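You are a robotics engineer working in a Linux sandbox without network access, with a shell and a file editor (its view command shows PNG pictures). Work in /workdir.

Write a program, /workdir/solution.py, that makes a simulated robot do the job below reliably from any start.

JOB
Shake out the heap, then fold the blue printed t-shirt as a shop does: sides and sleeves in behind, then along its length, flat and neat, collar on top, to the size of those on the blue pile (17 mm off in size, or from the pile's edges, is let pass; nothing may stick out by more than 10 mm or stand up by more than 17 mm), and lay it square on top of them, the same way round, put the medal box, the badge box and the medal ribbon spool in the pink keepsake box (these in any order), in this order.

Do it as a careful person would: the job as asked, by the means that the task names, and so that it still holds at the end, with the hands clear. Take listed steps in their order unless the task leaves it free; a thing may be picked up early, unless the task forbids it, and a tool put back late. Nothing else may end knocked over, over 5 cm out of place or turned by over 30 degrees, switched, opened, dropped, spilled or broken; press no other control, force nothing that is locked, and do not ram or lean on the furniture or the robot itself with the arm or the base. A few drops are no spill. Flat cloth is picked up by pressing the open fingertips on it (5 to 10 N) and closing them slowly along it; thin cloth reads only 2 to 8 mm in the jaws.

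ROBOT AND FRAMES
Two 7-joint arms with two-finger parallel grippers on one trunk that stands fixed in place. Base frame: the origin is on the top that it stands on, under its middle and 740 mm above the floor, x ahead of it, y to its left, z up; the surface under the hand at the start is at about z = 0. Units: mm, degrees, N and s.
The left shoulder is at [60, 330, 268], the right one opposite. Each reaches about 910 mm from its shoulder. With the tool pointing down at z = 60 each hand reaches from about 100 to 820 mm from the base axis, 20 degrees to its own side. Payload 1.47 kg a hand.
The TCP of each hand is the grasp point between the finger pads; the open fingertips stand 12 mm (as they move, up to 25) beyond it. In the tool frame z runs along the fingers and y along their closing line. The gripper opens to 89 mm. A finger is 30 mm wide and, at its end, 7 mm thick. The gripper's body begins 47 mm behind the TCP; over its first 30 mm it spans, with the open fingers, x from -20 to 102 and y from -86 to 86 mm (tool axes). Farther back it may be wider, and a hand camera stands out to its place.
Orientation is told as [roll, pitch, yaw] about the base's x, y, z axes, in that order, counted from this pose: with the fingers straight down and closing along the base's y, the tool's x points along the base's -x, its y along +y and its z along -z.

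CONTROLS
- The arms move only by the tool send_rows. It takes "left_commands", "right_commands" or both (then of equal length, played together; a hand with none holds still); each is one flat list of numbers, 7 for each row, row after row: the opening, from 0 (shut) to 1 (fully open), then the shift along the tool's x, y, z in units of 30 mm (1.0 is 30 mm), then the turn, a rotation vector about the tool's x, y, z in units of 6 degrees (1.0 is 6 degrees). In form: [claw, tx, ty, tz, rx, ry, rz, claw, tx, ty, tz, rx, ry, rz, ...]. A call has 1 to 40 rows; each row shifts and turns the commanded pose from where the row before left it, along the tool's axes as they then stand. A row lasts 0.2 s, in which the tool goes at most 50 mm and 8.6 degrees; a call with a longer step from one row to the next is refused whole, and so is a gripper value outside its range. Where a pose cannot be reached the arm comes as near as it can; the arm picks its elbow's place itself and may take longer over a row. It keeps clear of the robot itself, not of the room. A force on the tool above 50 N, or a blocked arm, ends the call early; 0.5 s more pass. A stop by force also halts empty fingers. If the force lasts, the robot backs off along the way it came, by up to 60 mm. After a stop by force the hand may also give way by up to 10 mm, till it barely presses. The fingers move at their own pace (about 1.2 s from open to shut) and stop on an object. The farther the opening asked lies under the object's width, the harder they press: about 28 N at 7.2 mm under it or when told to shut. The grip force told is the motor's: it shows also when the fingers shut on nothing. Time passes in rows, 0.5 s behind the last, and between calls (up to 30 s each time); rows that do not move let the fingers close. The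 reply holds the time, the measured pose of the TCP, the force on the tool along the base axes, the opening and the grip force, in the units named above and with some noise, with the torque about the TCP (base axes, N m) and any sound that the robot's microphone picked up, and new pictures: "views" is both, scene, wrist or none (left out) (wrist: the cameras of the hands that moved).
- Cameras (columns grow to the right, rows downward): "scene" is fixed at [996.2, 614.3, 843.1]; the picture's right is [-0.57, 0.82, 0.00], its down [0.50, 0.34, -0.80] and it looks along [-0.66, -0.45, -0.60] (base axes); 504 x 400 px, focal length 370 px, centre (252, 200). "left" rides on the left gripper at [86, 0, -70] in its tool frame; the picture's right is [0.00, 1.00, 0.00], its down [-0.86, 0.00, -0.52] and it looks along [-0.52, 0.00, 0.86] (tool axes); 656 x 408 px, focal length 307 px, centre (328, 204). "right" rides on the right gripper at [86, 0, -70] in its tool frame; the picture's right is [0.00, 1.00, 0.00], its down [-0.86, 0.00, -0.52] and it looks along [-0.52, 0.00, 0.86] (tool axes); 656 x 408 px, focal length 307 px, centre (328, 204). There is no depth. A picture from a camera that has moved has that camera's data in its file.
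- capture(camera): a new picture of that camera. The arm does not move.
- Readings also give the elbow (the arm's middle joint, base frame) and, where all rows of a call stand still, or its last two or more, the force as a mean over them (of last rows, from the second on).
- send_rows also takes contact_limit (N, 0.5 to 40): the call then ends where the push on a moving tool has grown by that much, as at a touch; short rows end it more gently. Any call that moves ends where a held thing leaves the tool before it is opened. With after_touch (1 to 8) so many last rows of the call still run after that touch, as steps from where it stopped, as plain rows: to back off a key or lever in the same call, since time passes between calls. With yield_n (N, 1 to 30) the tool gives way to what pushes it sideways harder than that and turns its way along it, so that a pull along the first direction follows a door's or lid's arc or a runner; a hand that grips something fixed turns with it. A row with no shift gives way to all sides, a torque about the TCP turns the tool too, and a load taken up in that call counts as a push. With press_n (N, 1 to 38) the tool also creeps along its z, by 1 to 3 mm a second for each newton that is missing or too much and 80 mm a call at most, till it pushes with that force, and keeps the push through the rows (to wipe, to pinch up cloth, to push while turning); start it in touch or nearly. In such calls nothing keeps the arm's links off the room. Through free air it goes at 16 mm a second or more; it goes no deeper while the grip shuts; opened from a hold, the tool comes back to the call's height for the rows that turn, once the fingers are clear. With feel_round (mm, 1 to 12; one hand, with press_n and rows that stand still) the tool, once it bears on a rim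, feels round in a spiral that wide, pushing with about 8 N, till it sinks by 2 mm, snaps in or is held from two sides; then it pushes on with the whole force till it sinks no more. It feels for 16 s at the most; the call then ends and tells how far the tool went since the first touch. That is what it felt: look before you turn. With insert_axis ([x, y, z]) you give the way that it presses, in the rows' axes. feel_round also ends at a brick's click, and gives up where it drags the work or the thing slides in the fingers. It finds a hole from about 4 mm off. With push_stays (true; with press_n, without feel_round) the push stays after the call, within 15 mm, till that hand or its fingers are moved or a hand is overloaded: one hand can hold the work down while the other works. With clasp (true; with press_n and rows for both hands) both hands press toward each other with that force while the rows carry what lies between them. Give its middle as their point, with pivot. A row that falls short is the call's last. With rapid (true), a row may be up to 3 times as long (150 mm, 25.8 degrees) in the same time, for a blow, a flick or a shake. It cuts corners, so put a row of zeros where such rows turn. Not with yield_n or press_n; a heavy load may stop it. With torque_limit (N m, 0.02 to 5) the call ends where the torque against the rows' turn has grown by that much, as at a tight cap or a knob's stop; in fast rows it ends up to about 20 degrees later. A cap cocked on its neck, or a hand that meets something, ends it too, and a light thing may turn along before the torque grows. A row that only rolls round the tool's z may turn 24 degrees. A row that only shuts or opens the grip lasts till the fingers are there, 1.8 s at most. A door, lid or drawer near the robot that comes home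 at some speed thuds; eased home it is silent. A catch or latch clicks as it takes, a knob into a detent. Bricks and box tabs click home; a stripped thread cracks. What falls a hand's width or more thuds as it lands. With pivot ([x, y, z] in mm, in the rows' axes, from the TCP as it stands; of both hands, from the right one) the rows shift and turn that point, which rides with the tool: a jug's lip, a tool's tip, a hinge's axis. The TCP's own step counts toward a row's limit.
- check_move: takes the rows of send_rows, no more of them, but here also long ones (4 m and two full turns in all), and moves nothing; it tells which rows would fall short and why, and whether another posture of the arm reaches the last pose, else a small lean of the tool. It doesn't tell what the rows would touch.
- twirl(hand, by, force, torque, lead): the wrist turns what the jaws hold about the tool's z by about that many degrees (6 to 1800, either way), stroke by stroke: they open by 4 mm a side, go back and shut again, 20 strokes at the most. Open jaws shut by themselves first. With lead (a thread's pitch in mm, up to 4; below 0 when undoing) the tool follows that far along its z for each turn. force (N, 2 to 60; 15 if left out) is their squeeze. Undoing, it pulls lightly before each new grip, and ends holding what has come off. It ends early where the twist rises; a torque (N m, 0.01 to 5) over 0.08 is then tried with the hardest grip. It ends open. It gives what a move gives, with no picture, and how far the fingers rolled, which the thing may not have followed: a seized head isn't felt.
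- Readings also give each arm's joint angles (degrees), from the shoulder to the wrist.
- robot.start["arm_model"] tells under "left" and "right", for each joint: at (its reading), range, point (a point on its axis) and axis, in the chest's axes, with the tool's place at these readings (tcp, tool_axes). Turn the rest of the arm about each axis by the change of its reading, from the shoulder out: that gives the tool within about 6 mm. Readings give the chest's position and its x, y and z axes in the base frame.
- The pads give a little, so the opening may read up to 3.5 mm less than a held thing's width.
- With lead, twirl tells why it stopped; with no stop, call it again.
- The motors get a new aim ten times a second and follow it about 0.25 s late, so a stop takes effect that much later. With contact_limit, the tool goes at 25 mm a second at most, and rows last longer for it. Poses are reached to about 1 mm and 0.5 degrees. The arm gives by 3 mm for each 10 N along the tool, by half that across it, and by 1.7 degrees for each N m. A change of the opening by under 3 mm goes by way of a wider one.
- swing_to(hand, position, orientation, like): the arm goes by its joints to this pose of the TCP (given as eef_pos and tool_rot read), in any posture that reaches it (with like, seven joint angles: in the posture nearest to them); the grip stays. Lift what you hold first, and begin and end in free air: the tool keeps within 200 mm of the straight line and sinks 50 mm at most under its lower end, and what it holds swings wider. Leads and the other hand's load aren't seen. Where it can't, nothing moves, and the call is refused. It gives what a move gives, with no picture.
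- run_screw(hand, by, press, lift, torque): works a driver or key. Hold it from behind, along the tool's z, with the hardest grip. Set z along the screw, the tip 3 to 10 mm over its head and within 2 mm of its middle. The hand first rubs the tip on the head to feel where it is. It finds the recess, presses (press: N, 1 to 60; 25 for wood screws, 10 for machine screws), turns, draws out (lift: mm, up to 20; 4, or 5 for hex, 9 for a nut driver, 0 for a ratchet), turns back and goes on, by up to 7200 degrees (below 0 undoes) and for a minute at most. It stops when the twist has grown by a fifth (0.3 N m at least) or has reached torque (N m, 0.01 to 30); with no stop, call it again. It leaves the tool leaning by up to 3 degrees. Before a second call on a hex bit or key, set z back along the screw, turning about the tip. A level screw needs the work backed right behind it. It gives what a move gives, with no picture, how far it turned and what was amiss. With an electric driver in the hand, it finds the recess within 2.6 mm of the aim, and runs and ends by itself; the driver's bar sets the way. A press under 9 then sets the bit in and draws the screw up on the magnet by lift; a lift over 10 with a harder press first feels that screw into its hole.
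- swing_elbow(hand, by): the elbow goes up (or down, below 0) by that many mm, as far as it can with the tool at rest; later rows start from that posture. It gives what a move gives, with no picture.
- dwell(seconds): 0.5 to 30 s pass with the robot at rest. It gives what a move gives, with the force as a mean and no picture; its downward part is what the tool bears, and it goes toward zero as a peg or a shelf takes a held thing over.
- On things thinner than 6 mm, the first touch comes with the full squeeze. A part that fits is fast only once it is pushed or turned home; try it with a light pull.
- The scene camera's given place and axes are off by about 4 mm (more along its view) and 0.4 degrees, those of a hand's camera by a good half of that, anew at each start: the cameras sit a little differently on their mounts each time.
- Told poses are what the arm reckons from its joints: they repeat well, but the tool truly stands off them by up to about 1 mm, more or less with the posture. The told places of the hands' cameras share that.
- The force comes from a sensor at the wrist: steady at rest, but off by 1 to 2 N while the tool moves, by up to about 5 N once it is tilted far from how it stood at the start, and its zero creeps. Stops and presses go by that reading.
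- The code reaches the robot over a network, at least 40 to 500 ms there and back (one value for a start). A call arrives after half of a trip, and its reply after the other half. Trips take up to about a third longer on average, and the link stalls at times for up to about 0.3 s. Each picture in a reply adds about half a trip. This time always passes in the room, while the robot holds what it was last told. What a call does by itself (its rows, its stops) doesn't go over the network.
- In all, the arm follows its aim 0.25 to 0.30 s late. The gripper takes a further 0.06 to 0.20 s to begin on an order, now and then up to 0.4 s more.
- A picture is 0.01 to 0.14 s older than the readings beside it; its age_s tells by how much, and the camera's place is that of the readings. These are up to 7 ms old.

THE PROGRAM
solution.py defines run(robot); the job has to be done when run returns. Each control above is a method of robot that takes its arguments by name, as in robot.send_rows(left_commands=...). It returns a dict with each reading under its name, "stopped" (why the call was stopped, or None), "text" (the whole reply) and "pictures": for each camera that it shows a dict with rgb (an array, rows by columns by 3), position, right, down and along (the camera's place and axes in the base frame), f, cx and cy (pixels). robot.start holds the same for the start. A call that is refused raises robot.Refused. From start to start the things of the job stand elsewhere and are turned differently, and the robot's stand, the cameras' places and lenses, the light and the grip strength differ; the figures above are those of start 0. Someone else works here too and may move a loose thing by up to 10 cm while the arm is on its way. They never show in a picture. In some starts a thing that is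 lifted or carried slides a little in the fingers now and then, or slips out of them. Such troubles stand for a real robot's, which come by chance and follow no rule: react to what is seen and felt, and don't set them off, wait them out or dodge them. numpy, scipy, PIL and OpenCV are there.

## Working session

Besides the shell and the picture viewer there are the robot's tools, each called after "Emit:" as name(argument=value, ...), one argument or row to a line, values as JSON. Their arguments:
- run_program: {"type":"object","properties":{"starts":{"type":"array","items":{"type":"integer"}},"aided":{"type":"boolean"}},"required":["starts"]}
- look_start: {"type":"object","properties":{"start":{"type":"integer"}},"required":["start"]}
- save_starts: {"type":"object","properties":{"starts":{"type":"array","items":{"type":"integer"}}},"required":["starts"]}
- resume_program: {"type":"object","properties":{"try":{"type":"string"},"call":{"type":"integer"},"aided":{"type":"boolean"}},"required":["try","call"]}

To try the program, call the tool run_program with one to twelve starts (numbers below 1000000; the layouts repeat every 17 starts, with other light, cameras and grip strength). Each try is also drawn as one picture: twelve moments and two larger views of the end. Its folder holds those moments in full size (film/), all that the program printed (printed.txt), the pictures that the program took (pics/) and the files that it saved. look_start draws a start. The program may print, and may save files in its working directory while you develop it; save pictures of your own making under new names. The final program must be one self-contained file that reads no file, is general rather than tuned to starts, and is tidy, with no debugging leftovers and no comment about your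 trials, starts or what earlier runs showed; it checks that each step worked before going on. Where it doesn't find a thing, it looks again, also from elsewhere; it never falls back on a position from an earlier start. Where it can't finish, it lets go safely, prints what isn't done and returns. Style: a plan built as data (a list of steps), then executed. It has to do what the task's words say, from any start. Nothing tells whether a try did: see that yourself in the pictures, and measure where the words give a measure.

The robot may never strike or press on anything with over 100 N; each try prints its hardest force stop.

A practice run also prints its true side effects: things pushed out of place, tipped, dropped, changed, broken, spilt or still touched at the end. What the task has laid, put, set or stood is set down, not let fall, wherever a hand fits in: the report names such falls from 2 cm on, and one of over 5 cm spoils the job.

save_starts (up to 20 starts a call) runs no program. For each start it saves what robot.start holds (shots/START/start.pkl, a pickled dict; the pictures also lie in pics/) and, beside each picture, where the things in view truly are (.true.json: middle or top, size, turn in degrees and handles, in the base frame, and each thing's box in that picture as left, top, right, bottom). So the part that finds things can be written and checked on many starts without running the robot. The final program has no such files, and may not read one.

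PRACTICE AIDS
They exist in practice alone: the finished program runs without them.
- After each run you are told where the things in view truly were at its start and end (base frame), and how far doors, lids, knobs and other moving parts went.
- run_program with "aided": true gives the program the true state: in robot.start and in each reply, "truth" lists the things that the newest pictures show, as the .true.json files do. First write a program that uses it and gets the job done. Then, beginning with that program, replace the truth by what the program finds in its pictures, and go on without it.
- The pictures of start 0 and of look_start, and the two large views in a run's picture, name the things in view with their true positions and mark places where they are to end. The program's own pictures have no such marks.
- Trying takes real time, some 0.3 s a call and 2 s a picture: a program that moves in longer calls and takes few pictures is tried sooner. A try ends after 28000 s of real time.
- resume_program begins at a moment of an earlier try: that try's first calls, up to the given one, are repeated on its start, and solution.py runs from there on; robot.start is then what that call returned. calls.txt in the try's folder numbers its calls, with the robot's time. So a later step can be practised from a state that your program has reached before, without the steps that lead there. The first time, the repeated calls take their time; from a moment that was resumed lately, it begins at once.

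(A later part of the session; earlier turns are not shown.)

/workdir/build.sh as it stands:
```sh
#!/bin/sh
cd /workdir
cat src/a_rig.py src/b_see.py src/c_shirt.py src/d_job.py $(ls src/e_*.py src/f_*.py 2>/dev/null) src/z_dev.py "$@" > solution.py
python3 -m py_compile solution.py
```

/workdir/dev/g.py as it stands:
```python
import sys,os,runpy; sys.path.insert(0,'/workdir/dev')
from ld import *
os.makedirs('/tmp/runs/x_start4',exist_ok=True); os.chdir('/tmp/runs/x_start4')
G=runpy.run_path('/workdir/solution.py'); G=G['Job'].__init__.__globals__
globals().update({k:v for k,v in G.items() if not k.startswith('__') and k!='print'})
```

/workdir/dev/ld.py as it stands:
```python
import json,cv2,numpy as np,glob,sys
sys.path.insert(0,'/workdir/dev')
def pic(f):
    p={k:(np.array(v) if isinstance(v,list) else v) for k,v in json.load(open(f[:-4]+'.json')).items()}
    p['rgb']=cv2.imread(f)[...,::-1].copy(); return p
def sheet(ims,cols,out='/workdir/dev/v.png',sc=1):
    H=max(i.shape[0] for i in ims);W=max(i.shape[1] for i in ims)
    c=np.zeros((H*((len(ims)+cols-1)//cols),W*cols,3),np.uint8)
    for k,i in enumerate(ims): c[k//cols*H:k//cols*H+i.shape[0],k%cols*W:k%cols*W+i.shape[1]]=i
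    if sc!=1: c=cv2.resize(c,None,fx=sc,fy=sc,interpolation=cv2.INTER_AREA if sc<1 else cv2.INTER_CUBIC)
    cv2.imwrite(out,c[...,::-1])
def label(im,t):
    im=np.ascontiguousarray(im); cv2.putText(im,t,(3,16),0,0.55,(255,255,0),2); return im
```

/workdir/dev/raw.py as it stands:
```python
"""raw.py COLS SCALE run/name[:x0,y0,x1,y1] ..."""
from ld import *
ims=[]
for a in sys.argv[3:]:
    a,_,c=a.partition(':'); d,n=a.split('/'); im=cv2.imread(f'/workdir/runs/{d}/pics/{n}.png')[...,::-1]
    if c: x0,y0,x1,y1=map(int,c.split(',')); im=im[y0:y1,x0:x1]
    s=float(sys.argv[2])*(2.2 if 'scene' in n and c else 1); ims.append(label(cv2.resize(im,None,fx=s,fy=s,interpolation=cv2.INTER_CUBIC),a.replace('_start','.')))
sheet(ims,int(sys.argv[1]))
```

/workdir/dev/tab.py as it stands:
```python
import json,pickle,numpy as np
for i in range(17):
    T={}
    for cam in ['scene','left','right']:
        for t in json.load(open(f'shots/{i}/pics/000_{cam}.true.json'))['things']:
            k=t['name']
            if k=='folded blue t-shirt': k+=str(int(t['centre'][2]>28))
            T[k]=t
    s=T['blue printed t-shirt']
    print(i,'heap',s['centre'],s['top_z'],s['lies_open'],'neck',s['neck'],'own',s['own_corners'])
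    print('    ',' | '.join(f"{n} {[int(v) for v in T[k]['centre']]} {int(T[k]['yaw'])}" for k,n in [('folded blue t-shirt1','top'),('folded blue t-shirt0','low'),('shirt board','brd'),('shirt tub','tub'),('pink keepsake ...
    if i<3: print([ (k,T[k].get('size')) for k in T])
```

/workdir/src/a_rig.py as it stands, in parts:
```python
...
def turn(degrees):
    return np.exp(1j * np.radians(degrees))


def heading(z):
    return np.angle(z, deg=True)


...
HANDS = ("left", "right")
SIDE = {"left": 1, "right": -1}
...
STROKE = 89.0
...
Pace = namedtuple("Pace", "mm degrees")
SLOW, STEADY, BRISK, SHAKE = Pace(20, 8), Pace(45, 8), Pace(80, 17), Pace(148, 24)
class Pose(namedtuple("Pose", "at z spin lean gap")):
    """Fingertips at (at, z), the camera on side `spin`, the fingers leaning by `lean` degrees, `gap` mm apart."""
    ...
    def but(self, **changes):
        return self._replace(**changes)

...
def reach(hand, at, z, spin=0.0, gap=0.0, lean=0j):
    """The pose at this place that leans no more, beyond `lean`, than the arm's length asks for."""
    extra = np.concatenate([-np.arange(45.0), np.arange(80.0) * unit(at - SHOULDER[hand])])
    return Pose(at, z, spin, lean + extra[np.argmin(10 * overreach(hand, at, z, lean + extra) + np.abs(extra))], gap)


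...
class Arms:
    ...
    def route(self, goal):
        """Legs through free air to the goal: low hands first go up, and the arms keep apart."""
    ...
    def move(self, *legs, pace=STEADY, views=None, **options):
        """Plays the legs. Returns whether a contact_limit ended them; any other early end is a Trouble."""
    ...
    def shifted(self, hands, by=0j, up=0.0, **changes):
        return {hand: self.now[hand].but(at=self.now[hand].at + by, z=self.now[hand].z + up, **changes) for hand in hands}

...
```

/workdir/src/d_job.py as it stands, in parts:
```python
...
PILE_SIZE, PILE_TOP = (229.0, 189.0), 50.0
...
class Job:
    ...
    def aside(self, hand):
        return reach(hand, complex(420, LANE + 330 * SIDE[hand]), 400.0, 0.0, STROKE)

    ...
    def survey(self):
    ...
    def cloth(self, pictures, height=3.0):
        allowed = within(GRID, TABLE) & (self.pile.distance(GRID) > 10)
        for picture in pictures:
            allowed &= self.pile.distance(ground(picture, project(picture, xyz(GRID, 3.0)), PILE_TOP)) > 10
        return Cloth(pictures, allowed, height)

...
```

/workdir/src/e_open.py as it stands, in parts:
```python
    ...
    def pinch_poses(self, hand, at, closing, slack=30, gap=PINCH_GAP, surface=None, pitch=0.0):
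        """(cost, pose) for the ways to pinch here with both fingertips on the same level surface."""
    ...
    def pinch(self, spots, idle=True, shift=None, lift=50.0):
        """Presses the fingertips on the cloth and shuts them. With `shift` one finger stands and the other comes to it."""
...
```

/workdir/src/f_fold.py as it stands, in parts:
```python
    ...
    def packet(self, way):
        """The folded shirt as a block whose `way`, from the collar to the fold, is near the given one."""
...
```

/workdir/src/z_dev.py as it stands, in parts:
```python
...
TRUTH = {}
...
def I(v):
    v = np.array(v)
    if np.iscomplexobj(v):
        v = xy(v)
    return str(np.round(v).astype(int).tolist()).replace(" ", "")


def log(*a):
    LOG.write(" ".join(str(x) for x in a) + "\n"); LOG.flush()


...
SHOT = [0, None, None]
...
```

View /workdir/runs/018_start4/film.png

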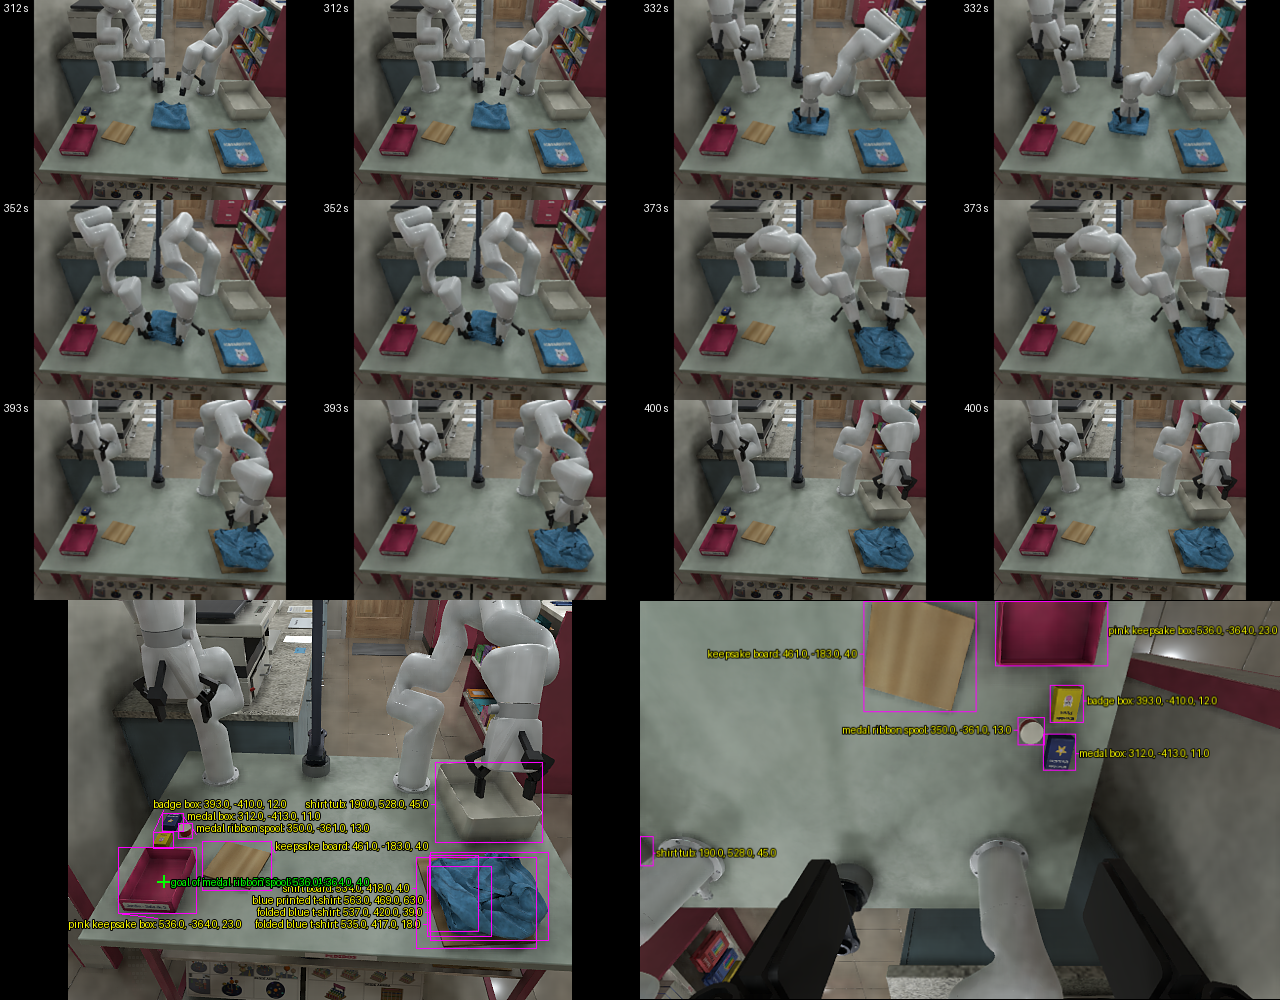

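```bash
cd /workdir
cat > dev/x5.py <<'EOF'
DEVVIEWS = 'both'
def pile_look(job):
    job.arms.move(*job.arms.route({"right": job.aside("right")}), pace=BRISK)
    for d in (-20 + 70j, -20 - 70j, -20):
        job.arms.move(*job.arms.route({"left": Pose(job.pile.at + d, 290.0, 0.0, 24 + 0j, STROKE)}), {"rows": 2}, pace=BRISK, views="wrist")
    log("PILE", I(job.pile.at), round(heading(job.pile.way)), TRUTH.get("blue printed t-shirt"), TRUTH.get("folded blue t-shirt1"))

def stack(self, packet, cloth):
    arms, pile, out = self.arms, self.pile, -packet.way
    own = (cloth.line - packet.at) / out
    spots, GAP = {}, 48.0
    for hand in HANDS:
        edge = np.median(own.real[(own.real > 0) & (np.abs(own.imag - 66 * SIDE[hand]) < 14)])
        at = packet.at + out * (edge - 3 - GAP / 2 + 66j * SIDE[hand])
        log("EDGE", hand, round(edge), packet.length / 2)
        ways = self.pinch_poses(hand, at, out, 0, GAP)
        pose = min((way for _, way in ways), key=lambda way: abs(way.spin - 90 * SIDE[hand]))
        spots[hand] = pose.but(lean=out * (-3.5 + 1j * {"left": -2, "right": 8}[hand]), z={"left": 0.3, "right": 1.5}[hand])
    self.pinch(spots, shift=-out, lift=20.0)
    held = arms.shifted(HANDS)
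    middle, swing = (held["left"].at + held["right"].at) / 2, heading(pile.way / out)
    hang = ((middle - packet.at) / out).real + packet.length / 2
    log("HANG", hang)

    def pair(at, z, swing=0.0, lean=0j):
        return {hand: reach(hand, at + (pose.at - middle) * turn(swing), z, pose.spin + swing, 0.0, pose.lean * turn(swing) + lean)
                for hand, pose in held.items()}

    far, near = pile.at + pile.way * (packet.length / 2 - 2), pile.at + pile.way * (packet.length / 2 - hang - 4)
    top = PILE_TOP + hang
    arms.move(pair(middle - 0.12 * hang * out, 0.5 * hang), pace=Pace(30, 8), views=DEVVIEWS)
    arms.move(pair(middle - 0.5 * hang * out, 0.9 * hang), pair(middle - 0.8 * hang * out, top + 45), pace=Pace(30, 8), views=DEVVIEWS)
    over = [pair(middle + (far - middle) * share - 60 * (1 - share), top + 45, swing * share) for share in (0.3, 0.55, 0.8, 1)]
    arms.move(*over, {"rows": 3}, pace=Pace(30, 8), views=DEVVIEWS)
    down = [pair(far + (near - far) * share, PILE_TOP + 16 + (hang - 16) * rise, swing, 25 * share * pile.way)
            for share, rise in ((0, 1.03), (0.1, 0.92), (0.4, 0.68), (0.7, 0.38), (0.92, 0.08), (1, 0))]
    arms.move(*down[:3], pace=Pace(20, 8), views=DEVVIEWS)
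    arms.move(*down[3:], pace=Pace(20, 8), views=DEVVIEWS)
    arms.move(*[{**{hand: pose.but(at=pose.at - by * pile.way, z=pose.z + up, gap=30.0) for hand, pose in down[-1].items()}, "rows": rows}
                for by, up, rows in ((14, 0, 3), (60, 0, 3), (75, 8, 1), (80, 80, 1))], views=DEVVIEWS)

@guarded
def run(robot):
    job = Job(robot); job.survey()
    stack(job, job.packet(-1), SHOT[1])
    pile_look(job)
EOF
./build.sh dev/x5.py && python3 dev/mock.py 4 3 runs/017_start4/pics/149 runs/017_start4/pics/158 2>&1 | tail -5;  cut -c1-200 /tmp/runs/mock_start4/log.txt | tail -22
```

```text
ok, robot time 31.8
Wed Dec 23 18:10:44 2026
  #1 survey:642 t3 w0 |l [460,400,453] F[0,0,0] g88.8 e102 |r [460,-230,453] F[0,0,0] g88.8 e43 
  #2 look:679 t4 w1 |l [400,230,473] F[0,0,0] g88.8 e102 |r [400,-70,473] F[0,0,0] g88.8 e43 
LOOK 1 call 2 area 43512 own [[555,110,2],[482,93,1],[429,202,1],[531,32,1]] neck [383,126,2] top 113.0 open 0.2
EDGE left 108 113.52065909568728
EDGE right 104 113.52065909568728
PINCH stack l [505,126] z0 spin 79 lean 4 r [476,-3] z2 spin -101 lean 9
  #3 pinch:832 t7 w1 |l [507,127,25] F[0,0,0] g47.89213483146067 e102 |r [477,-6,26] F[0,0,0] g47.89213483146067 e43 
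  #4 pinch:838 t9 w1 |l [484,131,45] F[0,0,0] g3.0 e102 |r [453,-2,46] F[0,0,0] g3.0 e43 
HANG 168.58021831766533
  #5 stack:1365 t10 w1 |l [464,135,109] F[0,0,0] g3.0 e102 |r [434,2,109] F[0,0,0] g3.0 e43 
  #6 stack:1366 t13 w1 |l [351,157,289] F[0,0,0] g3.0 e102 |r [321,24,288] F[0,0,0] g3.0 e43 
  #7 stack:1368 t18 w1 |l [643,495,289] F[0,0,0] g3.0 e102 |r [638,343,270] F[0,0,0] g3.0 e43 
  #8 stack:1371 t20 w1 |l [571,487,195] F[0,0,0] g3.0 e102 |r [573,340,187] F[0,0,0] g3.0 e43 
  #9 stack:1372 t22 w1 |l [463,475,89] F[0,0,0] g3.0 e102 |r [472,337,88] F[0,0,0] g3.0 e43 
  #10 stack:1373 t25 w1 |l [383,466,169] F[0,0,0] g29.932584269662918 e102 |r [393,329,168] F[0,0,0] g29.932584269662918 e43 
  #11 pile_look:1337 t27 w1 |r [420,-250,425] F[0,0,0] g88.8 e43 
  #12 pile_look:1339 t29 w1 |l [506,486,313] F[0,0,0] g88.8 e102 
  #13 pile_look:1339 t31 w1 |l [506,346,313] F[0,0,0] g88.8 e102 
  #14 pile_look:1339 t32 w1 |l [506,416,313] F[0,0,0] g88.8 e102 
PILE [536,416] 6 {'name': 'blue printed t-shirt', 'centre': [475.0, 102.0, 33.0], 'corners': [[578.0, 56.0, 2.0], [486.0, 206.0, 7.0], [362.0, 127.0, 4.0], [447.0, 20.0, 11.0]], 'top_z': 113.0, 'own_c
END t 31.8 wall 1
```

Emit:
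resume_program(
  try="017_start4",
  call=119,
  aided=true,
)

```text
start 4: the program ran to its end; ended at 389 s after 14 calls; force stops 0; side effects: none; picture: runs/019_start4/film.png
truly, at the start (base frame, mm): blue printed t-shirt middle [475.0, 102.0, 33.0], its own corners (two of the hem, then the upper outer ends) [[555.0, 110.0, 2.0], [482.0, 93.0, 1.0], [429.0, 202.0, 1.0], [531.0, 32.0, 1.0]], the middle of its top edge [383.0, 126.0, 2.0], 20% lying open; medal box middle [486.0, -226.0, 19.0], turned 164.0 degrees; keepsake box top [536.0, -364.0, 4.0], turned 90.0 degrees; badge box middle [417.0, -206.0, 20.0], turned 164.0 degrees; medal ribbon spool middle [473.0, -141.0, 21.0], turned 164.0 degrees; folded blue t-shirt middle [537.0, 420.0, 39.0], turned 97.0 degrees; folded blue t-shirt middle [535.0, 417.0, 18.0], turned 95.0 degrees; shirt board middle [534.0, 418.0, 4.0], turned 96.0 degrees; keepsake board middle [461.0, -183.0, 4.0], turned 164.0 degrees; pink keepsake box middle [536.0, -364.0, 23.0], turned 90.0 degrees
truly, at the end (base frame, mm): blue printed t-shirt middle [546.0, 425.0, 64.0], its own corners (two of the hem, then the upper outer ends) [[465.0, 352.0, 63.0], [446.0, 470.0, 65.0], [535.0, 405.0, 55.0], [553.0, 447.0, 71.0]], the middle of its top edge [455.0, 407.0, 57.0], 27% lying open; medal box middle [312.0, -413.0, 11.0], turned 88.0 degrees; keepsake box top [536.0, -364.0, 4.0], turned 90.0 degrees; badge box middle [393.0, -410.0, 12.0], turned 90.0 degrees; medal ribbon spool middle [350.0, -361.0, 13.0], turned 170.0 degrees; folded blue t-shirt middle [537.0, 420.0, 39.0], turned 97.0 degrees; folded blue t-shirt middle [535.0, 417.0, 18.0], turned 95.0 degrees; shirt board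 middle [534.0, 418.0, 4.0], turned 96.0 degrees; keepsake board middle [461.0, -183.0, 4.0], turned 164.0 degrees; shirt tub middle [190.0, 528.0, 45.0], turned 98.0 degrees; pink keepsake box middle [536.0, -364.0, 23.0], turned 90.0 degrees
```

```bash
cd /workdir && cut -c1-400 runs/019_start4/log.txt; ls runs/019_start4/pics | grep png | tr '\n' ' '
```

```text
Wed Dec 23 18:11:32 2026
  #1 survey:642 t345 w9 |l [461,399,452] F[0,0,0] g88.8 e-9 |r [459,-230,451] F[0,0,0] g88.8 e-26 
  #2 look:679 t348 w15 |l [402,231,473] F[0,0,0] g88.8 e-72 |r [400,-72,472] F[0,0,0] g88.8 e0 
LOOK 1 call 2 area 43548 own [[474,4,19],[509,125,15],[435,52,16],[412,95,14]] neck [512,61,2] top 43.0 open 0.29
EDGE left 109 113.33747218876422
EDGE right 104 113.33747218876422
PINCH stack l [505,127] z0 spin 80 lean 4 r [476,-2] z2 spin -100 lean 9
  #3 pinch:832 t352 w31 |l [508,127,29] F[-2,0,9] g47.6 e132 |r [479,-4,30] F[-2,-1,9] g48.0 e224 
  #4 pinch:838 t359 w108 |l [482,131,44] F[0,-1,0] g7.6 e107 |r [454,-1,46] F[0,0,0] g6.4 e203 
HANG 168.6732831775853
  #5 stack:1365 t360 w127 |l [463,135,109] F[0,-1,-1] g7.6 e72 |r [434,3,108] F[0,1,0] g6.4 e160 
  #6 stack:1366 t364 w168 |l [350,156,288] F[-1,-1,-1] g7.6 e-51 |r [320,24,288] F[0,0,0] g6.4 e33 
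  #7 stack:1368 t370 w236 |l [643,498,287] F[0,-1,0] g7.6 e290 |r [638,348,273] F[0,0,0] g6.0 e273 
  #8 stack:1371 t374 w268 |l [570,489,194] F[-1,0,0] g7.6 e209 |r [573,344,189] F[0,0,0] g6.0 e233 
  #9 stack:1372 t377 w317 |l [463,476,89] F[0,0,3] g7.6 e128 |r [472,341,90] F[1,1,1] g6.4 e180 
  #10 stack:1373 t380 w357 |l [384,466,169] F[0,0,0] g30.4 e50 |r [393,330,170] F[0,0,0] g29.6 e130 
  #11 pile_look:1337 t383 w361 |r [419,-250,424] F[0,0,0] g88.8 e36 
  #12 pile_look:1339 t385 w365 |l [508,488,313] F[-1,0,0] g88.8 e66 
  #13 pile_look:1339 t387 w369 |l [507,348,312] F[0,0,0] g88.8 e22 
  #14 pile_look:1339 t388 w371 |l [507,418,312] F[-1,0,0] g88.8 e46 
PILE [536,419] 7 {'name': 'blue printed t-shirt', 'centre': [546.0, 425.0, 64.0], 'corners': [[644.0, 333.0, 63.0], [612.0, 537.0, 59.0], [445.0, 506.0, 68.0], [452.0, 325.0, 60.0]], 'top_z': 89.0, 'own_corners': [[465.0, 352.0, 63.0], [446.0, 470.0, 65.0], [535.0, 405.0, 55.0], [553.0, 447.0, 71.0]], 'lies_open': 0.27, 'neck': [455.0, 407.0, 57.0]} {'name': 'folded blue t-shirt', 'centre': [537.0
END t 388.3 wall 371
162_left.png 162_right.png 163_left.png 163_right.png 164_left.png 164_right.png 168_left.png 168_right.png 168_scene.png 169_left.png 169_right.png 169_scene.png 170_left.png 170_right.png 170_scene.png 171_left.png 171_right.png 171_scene.png 172_left.png 172_right.png 172_scene.png 173_left.png 173_right.png 173_scene.png 175_left.png 176_left.png 177_left.png 
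```

```bash
cd /workdir/dev && python3 hm.py 2 019_start4/175,176,177:537,419,50 && cp v.png /tmp/a.png && python3 raw.py 3 0.68 019_start4/168_left 019_start4/168_right 019_start4/177_left 019_start4/170_scene:220,60,500,300 019_start4/171_scene:220,100,500,340 019_start4/172_scene:220,100,500,340 && python3 -c "
import cv2,numpy as np
a=cv2.imread('/tmp/a.png');b=cv2.imread('v.png');a=cv2.resize(a,None,fx=1.3,fy=1.3)
w=max(a.shape[1],b.shape[1]);p=lambda i:np.pad(i,((0,0),(0,w-i.shape[1]),(0,0)))
cv2.imwrite('v.png',np.vstack([p(a),p(b)]))"
```

```text
019_start4/175,176,177 pct 10/50/90/max 21 27 33 37
```

View /workdir/dev/v.png

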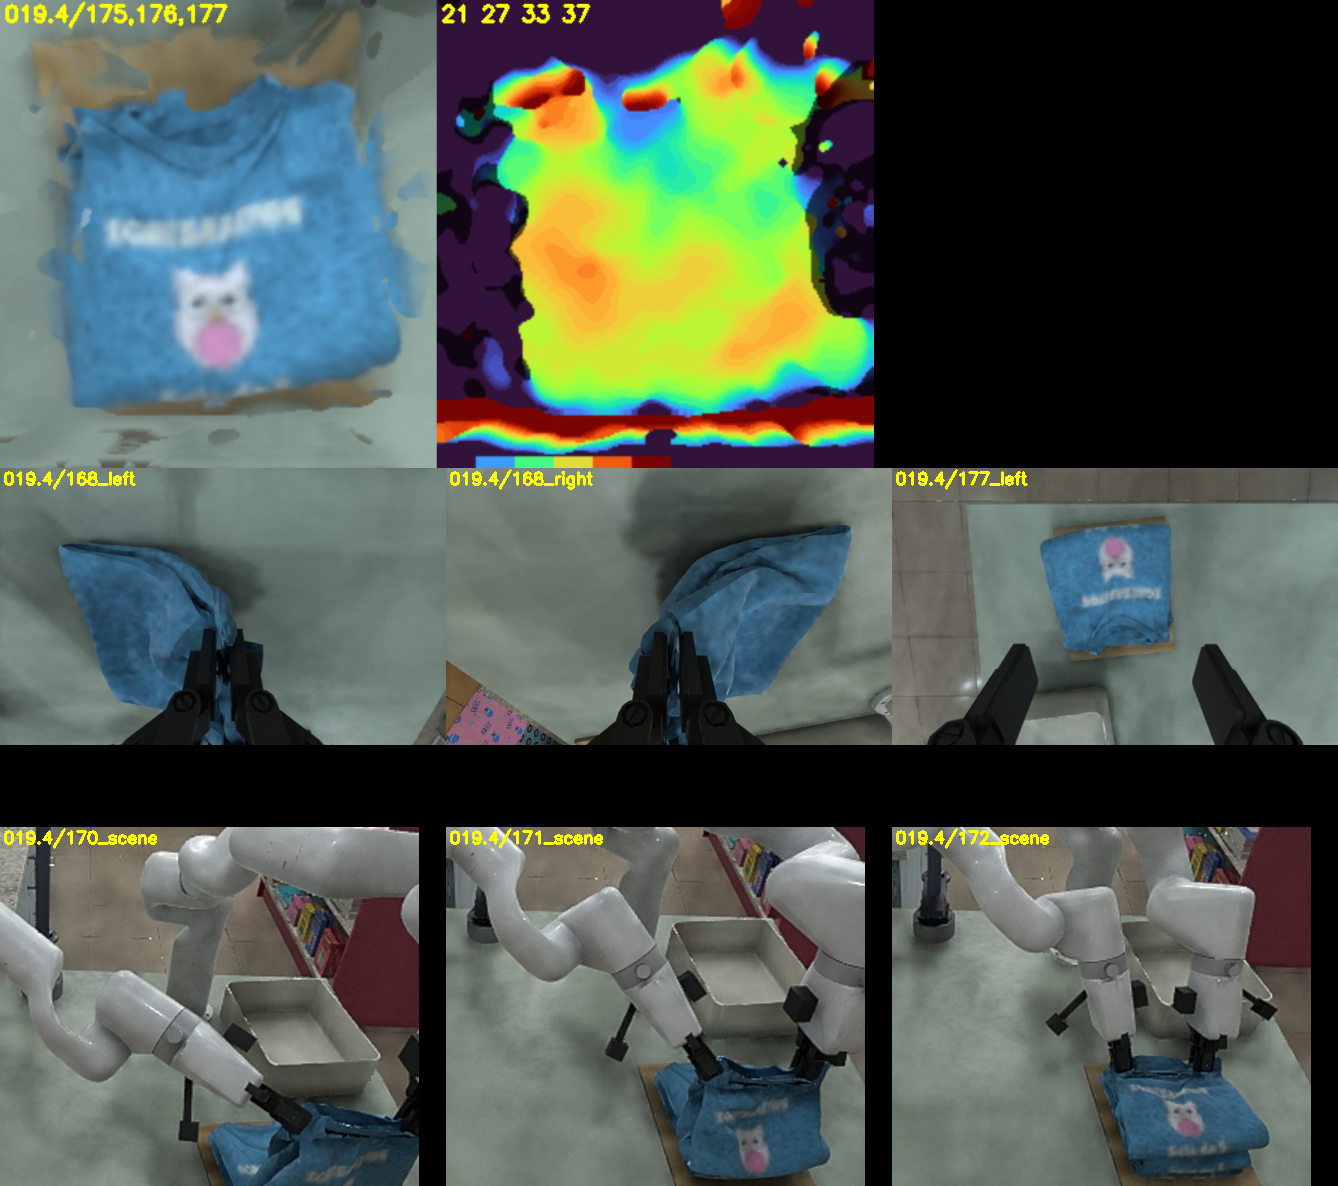

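```bash
cd /workdir/dev && python3 zoom.py 3 400 680 290 560 50 1.65 019_start4/162:l && cp v.png /tmp/a.png && python3 zoom.py 2 400 680 290 560 68 1.65 019_start4/177 019_start4/176 && python3 -c "
import cv2,numpy as np
a=cv2.imread('/tmp/a.png');b=cv2.imread('v.png')
cv2.imwrite('v.png',np.hstack([a[:,:446],b]))"
```

```text
(no output)
```

View /workdir/dev/v.png

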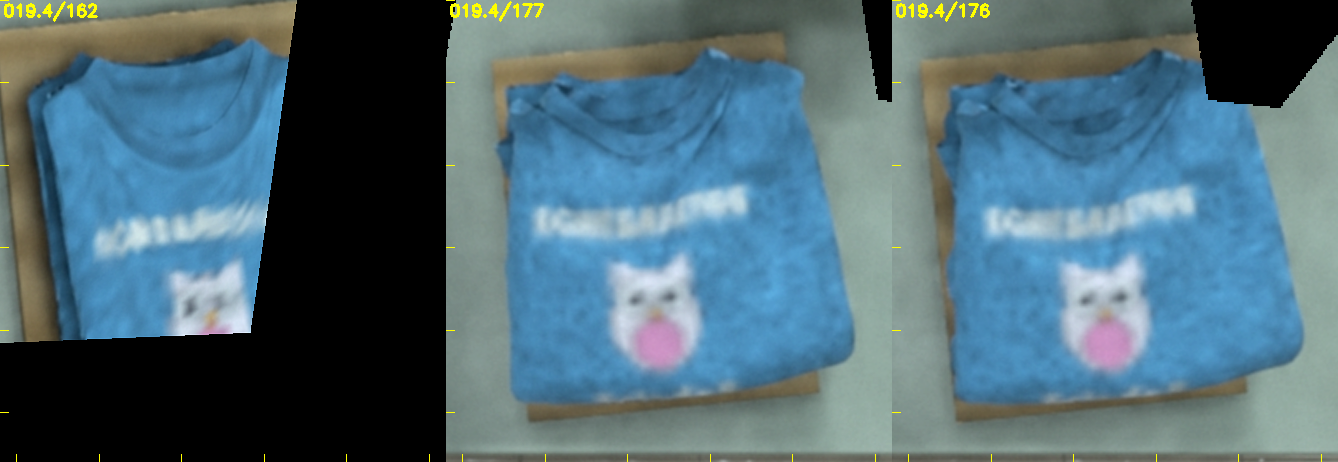

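```bash
cd /workdir && grep -v "check" runs/014_start4/log.txt | cut -c1-250 | head -50; ls runs/014_start4/pics | grep png | tr '\n' ' '
```

```text
Wed Dec 23 16:34:43 2026
  #1 survey:634 t234 w8 |l [460,401,451] F[0,0,0] g88.8 e-44 |r [461,-231,453] F[0,0,0] g88.8 e-30 
  #2 find_board:681 t236 w11 |r [420,-188,403] F[0,0,0] g88.8 e-64 
  #3 look:671 t238 w15 |l [400,231,472] F[0,0,0] g88.8 e-68 |r [400,-70,473] F[0,0,0] g88.8 e-11 
LOOK 1 call 3 area 141788 own [[604,244,2],[624,-51,2],[287,-144,6],[321,315,3]] neck [219,97,2] top 26.0 open 0.93
LIE [(944, -90), (664, -84), (424, -100)] [193,93] down beyond 0 neck [[51,3],[-54,11]] hem 428 ext [[189,167],[236,235],[160,148],[157,157],[150,154]]
  #4 look:671 t241 w19 |l [400,230,472] F[0,0,0] g88.8 e-68 |r [400,-70,473] F[0,0,0] g88.8 e-11 
LOOK 2 call 4 area 141644 own [[604,244,2],[624,-51,2],[287,-144,6],[321,315,3]] neck [219,97,2] top 26.0 open 0.93
LIE [(948, -90)] [193,92] down beyond 0 neck [[51,3],[-55,12]] hem 428 ext [[189,169],[235,236],[159,149],[156,158],[149,153]]
PINCH fold_over r [327,308] z7 spin -1 lean 18 own [-218,130] l [604,233] z2 spin -1 lean 0 own [-147,408]
  #6 pinch:824 t246 w27 |l [603,233,27] F[0,0,1] g34.8 e253 |r [321,307,30] F[0,0,0] g34.8 e203 
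  #7 pinch:830 t253 w83 |l [603,215,38] F[0,0,-1] g3.6 e247 |r [320,289,41] F[0,0,0] g4.0 e209 
  #8 fold_over:1136 t256 w110 |l [603,176,56] F[0,0,0] g3.6 e242 |r [318,181,112] F[0,0,0] g3.6 e188 
  #9 fold_over:1137 t260 w154 |l [602,137,36] F[0,0,0] g3.6 e252 |r [318,71,39] F[-1,0,0] g2.8 e215 
  #10 fold_over:1140 t262 w185 |l [601,111,115] F[0,-1,0] g19.6 e238 |r [317,44,118] F[0,0,0] g19.6 e125 
  #11 look:671 t266 w193 |l [400,230,472] F[0,0,0] g88.8 e-27 |r [402,-68,473] F[0,0,0] g88.8 e142 
LOOK 3 call 11 area 112688 own [[604,148,9],[624,-51,2],[287,-144,6],[321,79,17]] neck [217,95,2] top 42.0 open 0.74
LIE [(625, -90)] [193,93] down beyond 0 neck [[53,2],[-51,10]] hem 428 ext [[191,89],[237,95],[162,106],[159,102],[152,90]]
PINCH fold_over l [305,-139] z7 spin -1 lean 18 own [231,115] r [599,-53] z2 spin -1 lean 0 own [142,408]
  #13 pinch:824 t271 w208 |l [298,-140,30] F[0,0,0] g35.2 e139 |r [601,-54,28] F[0,0,1] g34.4 e328 
  #14 pinch:830 t279 w249 |l [297,-122,42] F[0,0,0] g2.4 e133 |r [600,-36,39] F[0,0,0] g2.4 e329 
  #15 fold_over:1136 t281 w263 |l [298,1,123] F[0,0,0] g2.4 e54 |r [602,-2,53] F[0,0,0] g2.4 e327 
  #16 fold_over:1137 t284 w279 |l [308,123,39] F[0,0,-1] g2.4 e146 |r [598,29,37] F[0,0,0] g2.4 e312 
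  #17 fold_over:1140 t286 w291 |l [308,150,119] F[0,0,-1] g20.0 e25 |r [598,56,117] F[0,0,0] g19.6 e290 
  #18 look:671 t290 w297 |l [400,230,472] F[0,0,0] g88.8 e-17 |r [403,-70,473] F[0,0,0] g88.4 e-40 
LOOK 4 call 18 area 83648 own [[605,148,9],[623,19,21],[295,115,19],[321,78,14]] neck [217,95,2] top 42.0 open 0.55
LIE [(267, -92)] [199,95] down beyond 0 neck [[54,-3],[-50,2]] hem 428 ext [[101,89],[104,98],[101,114],[98,108],[95,102]]
PINCH fold_over l [618,140] z4 spin 88 lean 6 own [-64,416] r [612,13] z4 spin -92 lean 6 own [64,416]
  #19 pinch:824 t293 w303 |l [618,142,31] F[-1,-1,4] g34.8 e248 |r [614,10,29] F[0,1,3] g34.8 e319 
  #20 pinch:830 t301 w361 |l [600,143,39] F[0,0,0] g2.8 e236 |r [597,10,40] F[0,0,0] g4.0 e311 
  #21 fold_over:1136 t304 w382 |l [423,151,172] F[0,0,0] g2.8 e45 |r [420,17,172] F[0,0,0] g3.6 e104 
  #22 fold_over:1137 t308 w410 |l [261,158,48] F[0,0,0] g2.8 e62 |r [243,26,46] F[0,0,0] g3.6 e-88 
  #23 fold_over:1140 t312 w428 |l [235,159,128] F[0,0,0] g20.0 e-10 |r [217,27,126] F[0,0,0] g19.6 e-130 
  #24 look:671 t314 w432 |l [400,230,472] F[0,0,0] g88.8 e49 |r [402,-71,473] F[0,0,0] g88.8 e-1 
LOOK 5 call 24 area 43556 own [[246,159,20],[230,35,21],[293,116,16],[321,77,14]] neck [217,95,2] top 48.0 open 0.3
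PINCH stack l [418,90] z2 spin 89 lean 0
  #25 pinch:824 t318 w440 |l [418,88,28] F[-1,0,3] g50.0 e131 |r [422,-250,426] F[0,0,0] g88.8 e24 
  #26 pinch:830 t320 w456 |l [418,89,57] F[0,0,0] g4.4 e122 
  #27 stack:1182 t323 w479 |l [254,92,369] F[0,0,-1] g4.4 e52 
  #28 stack:1184 t329 w522 |l [404,401,314] F[0,0,-1] g4.0 e178 
  #29 stack:1188 t333 w553 |l [641,431,88] F[-1,0,0] g4.0 e250 
  #30 let_go:843 t335 w569 |l [684,435,168] F[0,0,0] g34.4 e291 
  #31 stack:1190 t338 w573 |l [497,417,402] F[0,0,0] g88.4 e174 
{'name': 'blue printed t-shirt', 'centre': [545.0, 424.0, 71.0], 'corners': [[658.0, 466.0, 66.0], [448.0, 500.0, 90.0], [439.0, 342.0, 57.0], [638.0, 338.0, 57.0]], 'top_z': 107.0, 'own_corners': [[525.0, 400.0, 51.0], [504.0, 484.0, 62.0], [490.0, 
END t 337.5 wall 573
118_left.png 118_right.png 119_left.png 119_right.png 120_right.png 121_left.png 121_right.png 122_left.png 122_right.png 127_left.png 127_right.png 127_scene.png 128_left.png 128_right.png 128_scene.png 129_left.png 129_right.png 129_scene.png 130_left.png 130_right.png 135_left.png 135_right.png 135_scene.png 136_left.png 136_right.png 136_scene.png 137_left.png 137_right.png 137_scene.png 138_left.png 138_right.png 142_left.png 142_right.png 142_scene.png 143_left.png 143_right.png 143_scene.png 144_left.png 144_right.png 144_scene.png 145_left.png 145_right.png 149_left.png 149_scene.png 150_left.png 150_scene.png 152_left.png 
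```

```bash
cd /workdir/dev && python3 zoom.py 3 170 660 -170 350 5 0.86 014_start4/122 014_start4/130 014_start4/138 && cp v.png /tmp/a.png && python3 raw.py 3 0.92 014_start4/127_scene:130,130,350,310 014_start4/128_scene:130,130,350,310 014_start4/129_scene:130,130,350,310 014_start4/135_scene:130,130,350,310 014_start4/136_scene:130,130,350,310 014_start4/137_scene:130,130,350,310 && python3 -c "
import cv2,numpy as np
a=cv2.imread('/tmp/a.png');b=cv2.imread('v.png')
w=max(a.shape[1],b.shape[1]);p=lambda i:np.pad(i,((0,0),(0,w-i.shape[1]),(0,0)))
cv2.imwrite('v.png',np.vstack([p(a),p(b)]))"
```

```text
(no output)
```

View /workdir/dev/v.png

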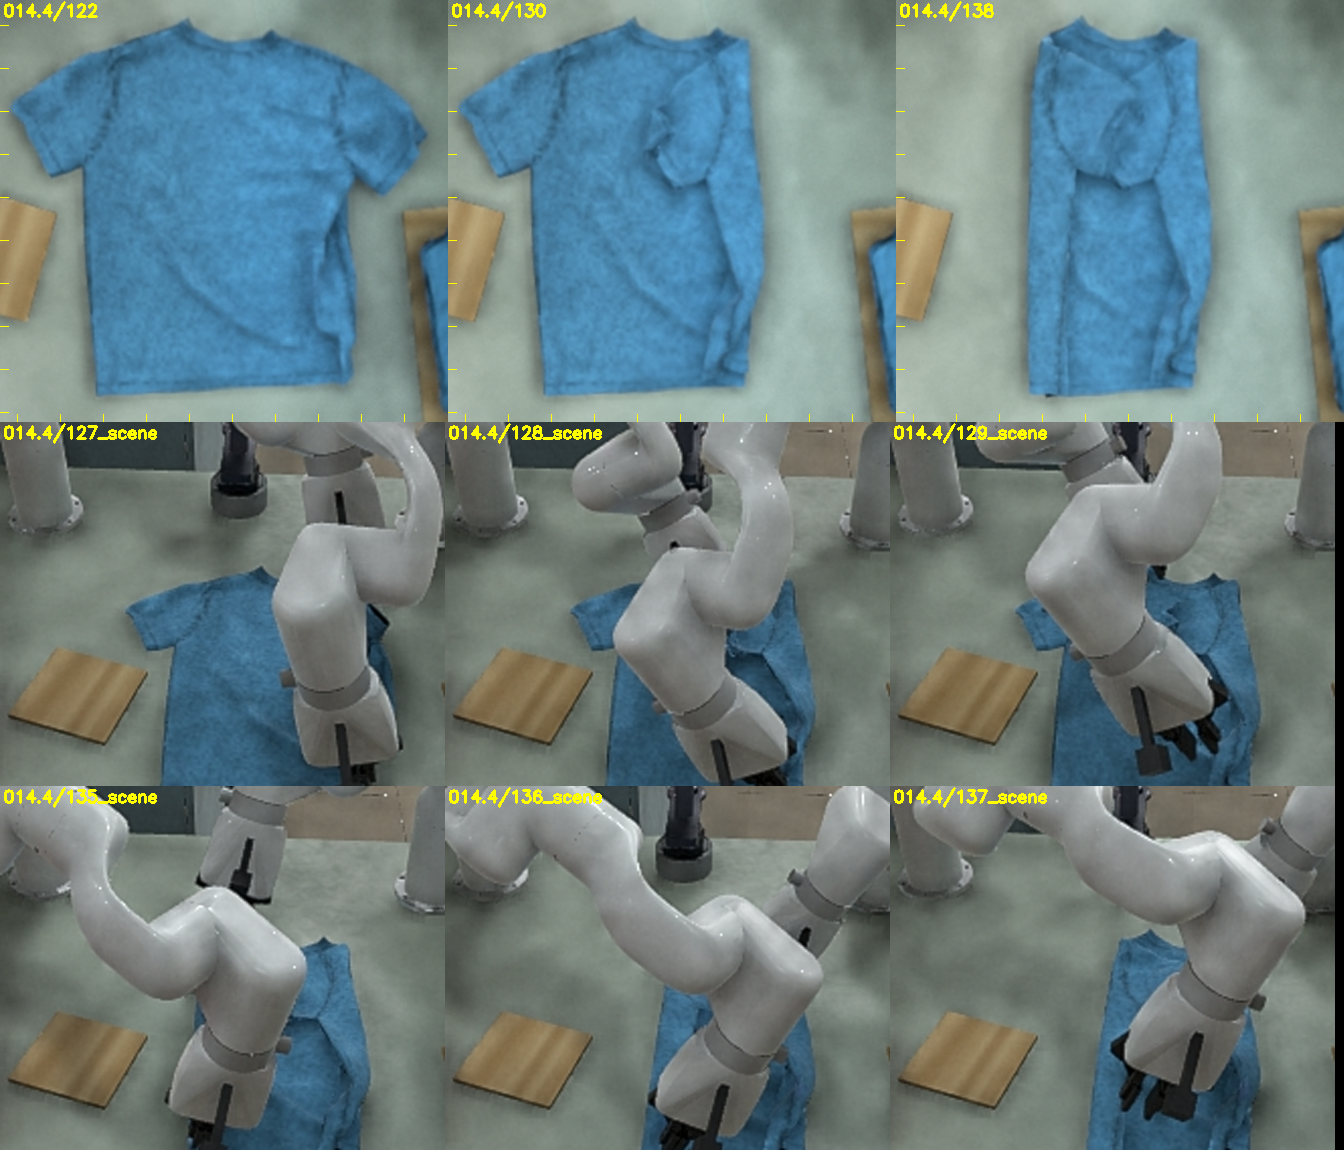

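```bash
cd /workdir && grep -v "check" runs/012_start3/log.txt | cut -c1-330 | tail -16; ls runs/012_start3/film; python3 dev/tab.py 2>/dev/null | head -20
```

```text
  #24 look:670 t182 w1121 |l [260,-225,93] F[0,0,0] g34.6 e183 |r [543,-247,175] F[0,1,0] g34.6 e150  !! left hand out of reach, approached as far as the arm can: row 1 (row 1: the arm would meet the other arm; short by 40.0 mm and 0.0 degrees)
opening the shirt out: a pose was out of reach
  #25 put_down:849 t183 w1122 |l [260,-225,93] F[0,0,0] g34.6 e183 |r [543,-247,175] F[0,1,0] g34.6 e150  !! left hand out of reach, approached as far as the arm can: row 1 (row 1: the arm would meet the other arm; short by 40.0 mm and 0.0 degrees)
laying the shirt down: a pose was out of reach
Traceback (most recent call last):
  File "solution.py", line 1240, in run
    fn(SPY)
    ~~^^^^^
  File "solution.py", line 1297, in run
    job.open_out(); job.fold_sides(); job.fold_length(); job.stack()
    ~~~~~~~~~~~~^^
  File "solution.py", line 1104, in open_out
    raise Trouble("the shirt would not lie flat")
<run_path>.Trouble: the shirt would not lie flat

END t 183.1 wall 1122
00_0s.png
01_11s.png
02_28s.png
03_39s.png
04_51s.png
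05_63s.png
06_90s.png
07_103s.png
08_120s.png
09_137s.png
10_169s.png
11_183s.png
0 heap [487.0, 106.0, 37.0] 117.0 0.19 neck [469.0, 148.0, 41.0] own [[480.0, 64.0, 1.0], [461.0, 114.0, 2.0], [485.0, 208.0, 1.0], [546.0, 67.0, 1.0]]
     top [496, 473, 39] 98 | low [494, 470, 18] 96 | brd [493, 470, 4] 97 | tub [192, 557, 45] 90 | pink [609, -263, 23] -13 | kb [400, -175, 4] 70 | med [356, -198, 19] 70 | bad [380, -130, 20] 70 | spo [441, -190, 21] 70
[('blue printed t-shirt', None), ('medal box', [40.0, 55.0, 22.0]), ('keepsake box', [124.0, 164.0]), ('badge box', [36.0, 50.0, 24.0]), ('medal ribbon spool', [36.0, 36.0, 26.0]), ('folded blue t-shirt1', [189.0, 229.0, 21.0]), ('keepsake board', [130.0, 140.0, 8.0]), ('folded blue t-shirt0', [189.0, 229.0, 21.0]), ('shirt board', [210.0, 260.0, 8.0]), ('pink keepsake box', [130.0, 170.0, 45.0]), ('shirt tub', [215.0, 275.0, 90.0])]
1 heap [453.0, 123.0, 37.0] 116.0 0.19 neck [471.0, 81.0, 39.0] own [[460.0, 166.0, 1.0], [479.0, 116.0, 2.0], [455.0, 21.0, 1.0], [394.0, 162.0, 1.0]]
     top [535, 414, 39] 82 | low [532, 411, 18] 80 | brd [531, 412, 4] 81 | kb [424, -189, 4] 114 | med [408, -236, 19] 114 | bad [378, -170, 20] 114 | spo [464, -171, 21] 114
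[('blue printed t-shirt', None), ('medal box', [40.0, 55.0, 22.0]), ('keepsake box', [124.0, 164.0]), ('badge box', [36.0, 50.0, 24.0]), ('medal ribbon spool', [36.0, 36.0, 26.0]), ('keepsake board', [130.0, 140.0, 8.0]), ('folded blue t-shirt1', [189.0, 229.0, 21.0]), ('folded blue t-shirt0', [189.0, 229.0, 21.0]), ('shirt board', [210.0, 260.0, 8.0])]
2 heap [487.0, 106.0, 37.0] 117.0 0.19 neck [469.0, 148.0, 41.0] own [[480.0, 64.0, 1.0], [461.0, 114.0, 2.0], [485.0, 208.0, 1.0], [546.0, 67.0, 1.0]]
     top [504, 444, 39] 100 | low [502, 441, 18] 99 | brd [501, 442, 4] 100 | pink [500, -309, 23] -105 | kb [433, -132, 4] 98 | med [404, -172, 19] 98 | bad [395, -101, 20] 98 | spo [477, -126, 21] 98
[('blue printed t-shirt', None), ('medal box', [40.0, 55.0, 22.0]), ('keepsake box', [124.0, 164.0]), ('badge box', [36.0, 50.0, 24.0]), ('medal ribbon spool', [36.0, 36.0, 26.0]), ('folded blue t-shirt1', [189.0, 229.0, 21.0]), ('keepsake board', [130.0, 140.0, 8.0]), ('folded blue t-shirt0', [189.0, 229.0, 21.0]), ('shirt board', [210.0, 260.0, 8.0]), ('pink keepsake box', [130.0, 170.0, 45.0])]
3 heap [487.0, 106.0, 37.0] 117.0 0.19 neck [469.0, 148.0, 41.0] own [[480.0, 64.0, 1.0], [461.0, 114.0, 2.0], [485.0, 208.0, 1.0], [546.0, 67.0, 1.0]]
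     top [512, 456, 39] 88 | low [509, 453, 18] 87 | pink [538, -368, 23] 91 | kb [537, -176, 4] 61 | med [490, -191, 19] 61 | bad [525, -128, 20] 61 | spo [576, -197, 21] 61
4 heap [475.0, 102.0, 33.0] 113.0 0.2 neck [383.0, 126.0, 2.0] own [[555.0, 110.0, 2.0], [482.0, 93.0, 1.0], [429.0, 202.0, 1.0], [531.0, 32.0, 1.0]]
     top [537, 420, 39] 97 | low [535, 417, 18] 95 | brd [534, 418, 4] 96 | pink [536, -364, 23] 90 | kb [461, -183, 4] 164 | med [486, -226, 19] 164 | bad [417, -206, 20] 164 | spo [473, -141, 21] 164
5 heap [453.0, 123.0, 37.0] 116.0 0.19 neck [471.0, 81.0, 39.0] own [[460.0, 166.0, 1.0], [479.0, 116.0, 2.0], [455.0, 21.0, 1.0], [394.0, 162.0, 1.0]]
     top [522, 477, 39] 93 | low [519, 474, 18] 92 | brd [519, 475, 4] 93 | pink [522, -357, 23] 108 | kb [443, -178, 4] -178 | med [480, -211, 19] -178 | bad [408, -213, 20] -178 | spo [441, -134, 21] -178
6 heap [487.0, 107.0, 37.0] 117.0 0.19 neck [469.0, 148.0, 41.0] own [[480.0, 64.0, 1.0], [461.0, 114.0, 2.0], [485.0, 209.0, 1.0], [546.0, 68.0, 1.0]]
     top [524, 399, 39] 78 | low [521, 397, 18] 77 | kb [442, -162, 4] 147 | med [454, -211, 19] 147 | bad [393, -172, 20] 147 | spo [466, -125, 21] 147
7 heap [487.0, 106.0, 37.0] 117.0 0.19 neck [469.0, 148.0, 41.0] own [[480.0, 64.0, 1.0], [461.0, 114.0, 2.0], [485.0, 208.0, 1.0], [546.0, 67.0, 1.0]]
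     top [507, 437, 39] 110 | low [505, 433, 18] 109 | brd [504, 434, 4] 110 | pink [530, -376, 23] 91 | kb [435, -167, 4] 78 | med [395, -196, 19] 78 | bad [409, -125, 20] 78 | spo [478, -176, 21] 78
8 heap [475.0, 102.0, 33.0] 113.0 0.2 neck [383.0, 126.0, 2.0] own [[555.0, 110.0, 2.0], [482.0, 93.0, 1.0], [429.0, 202.0, 1.0], [531.0, 32.0, 1.0]]
```

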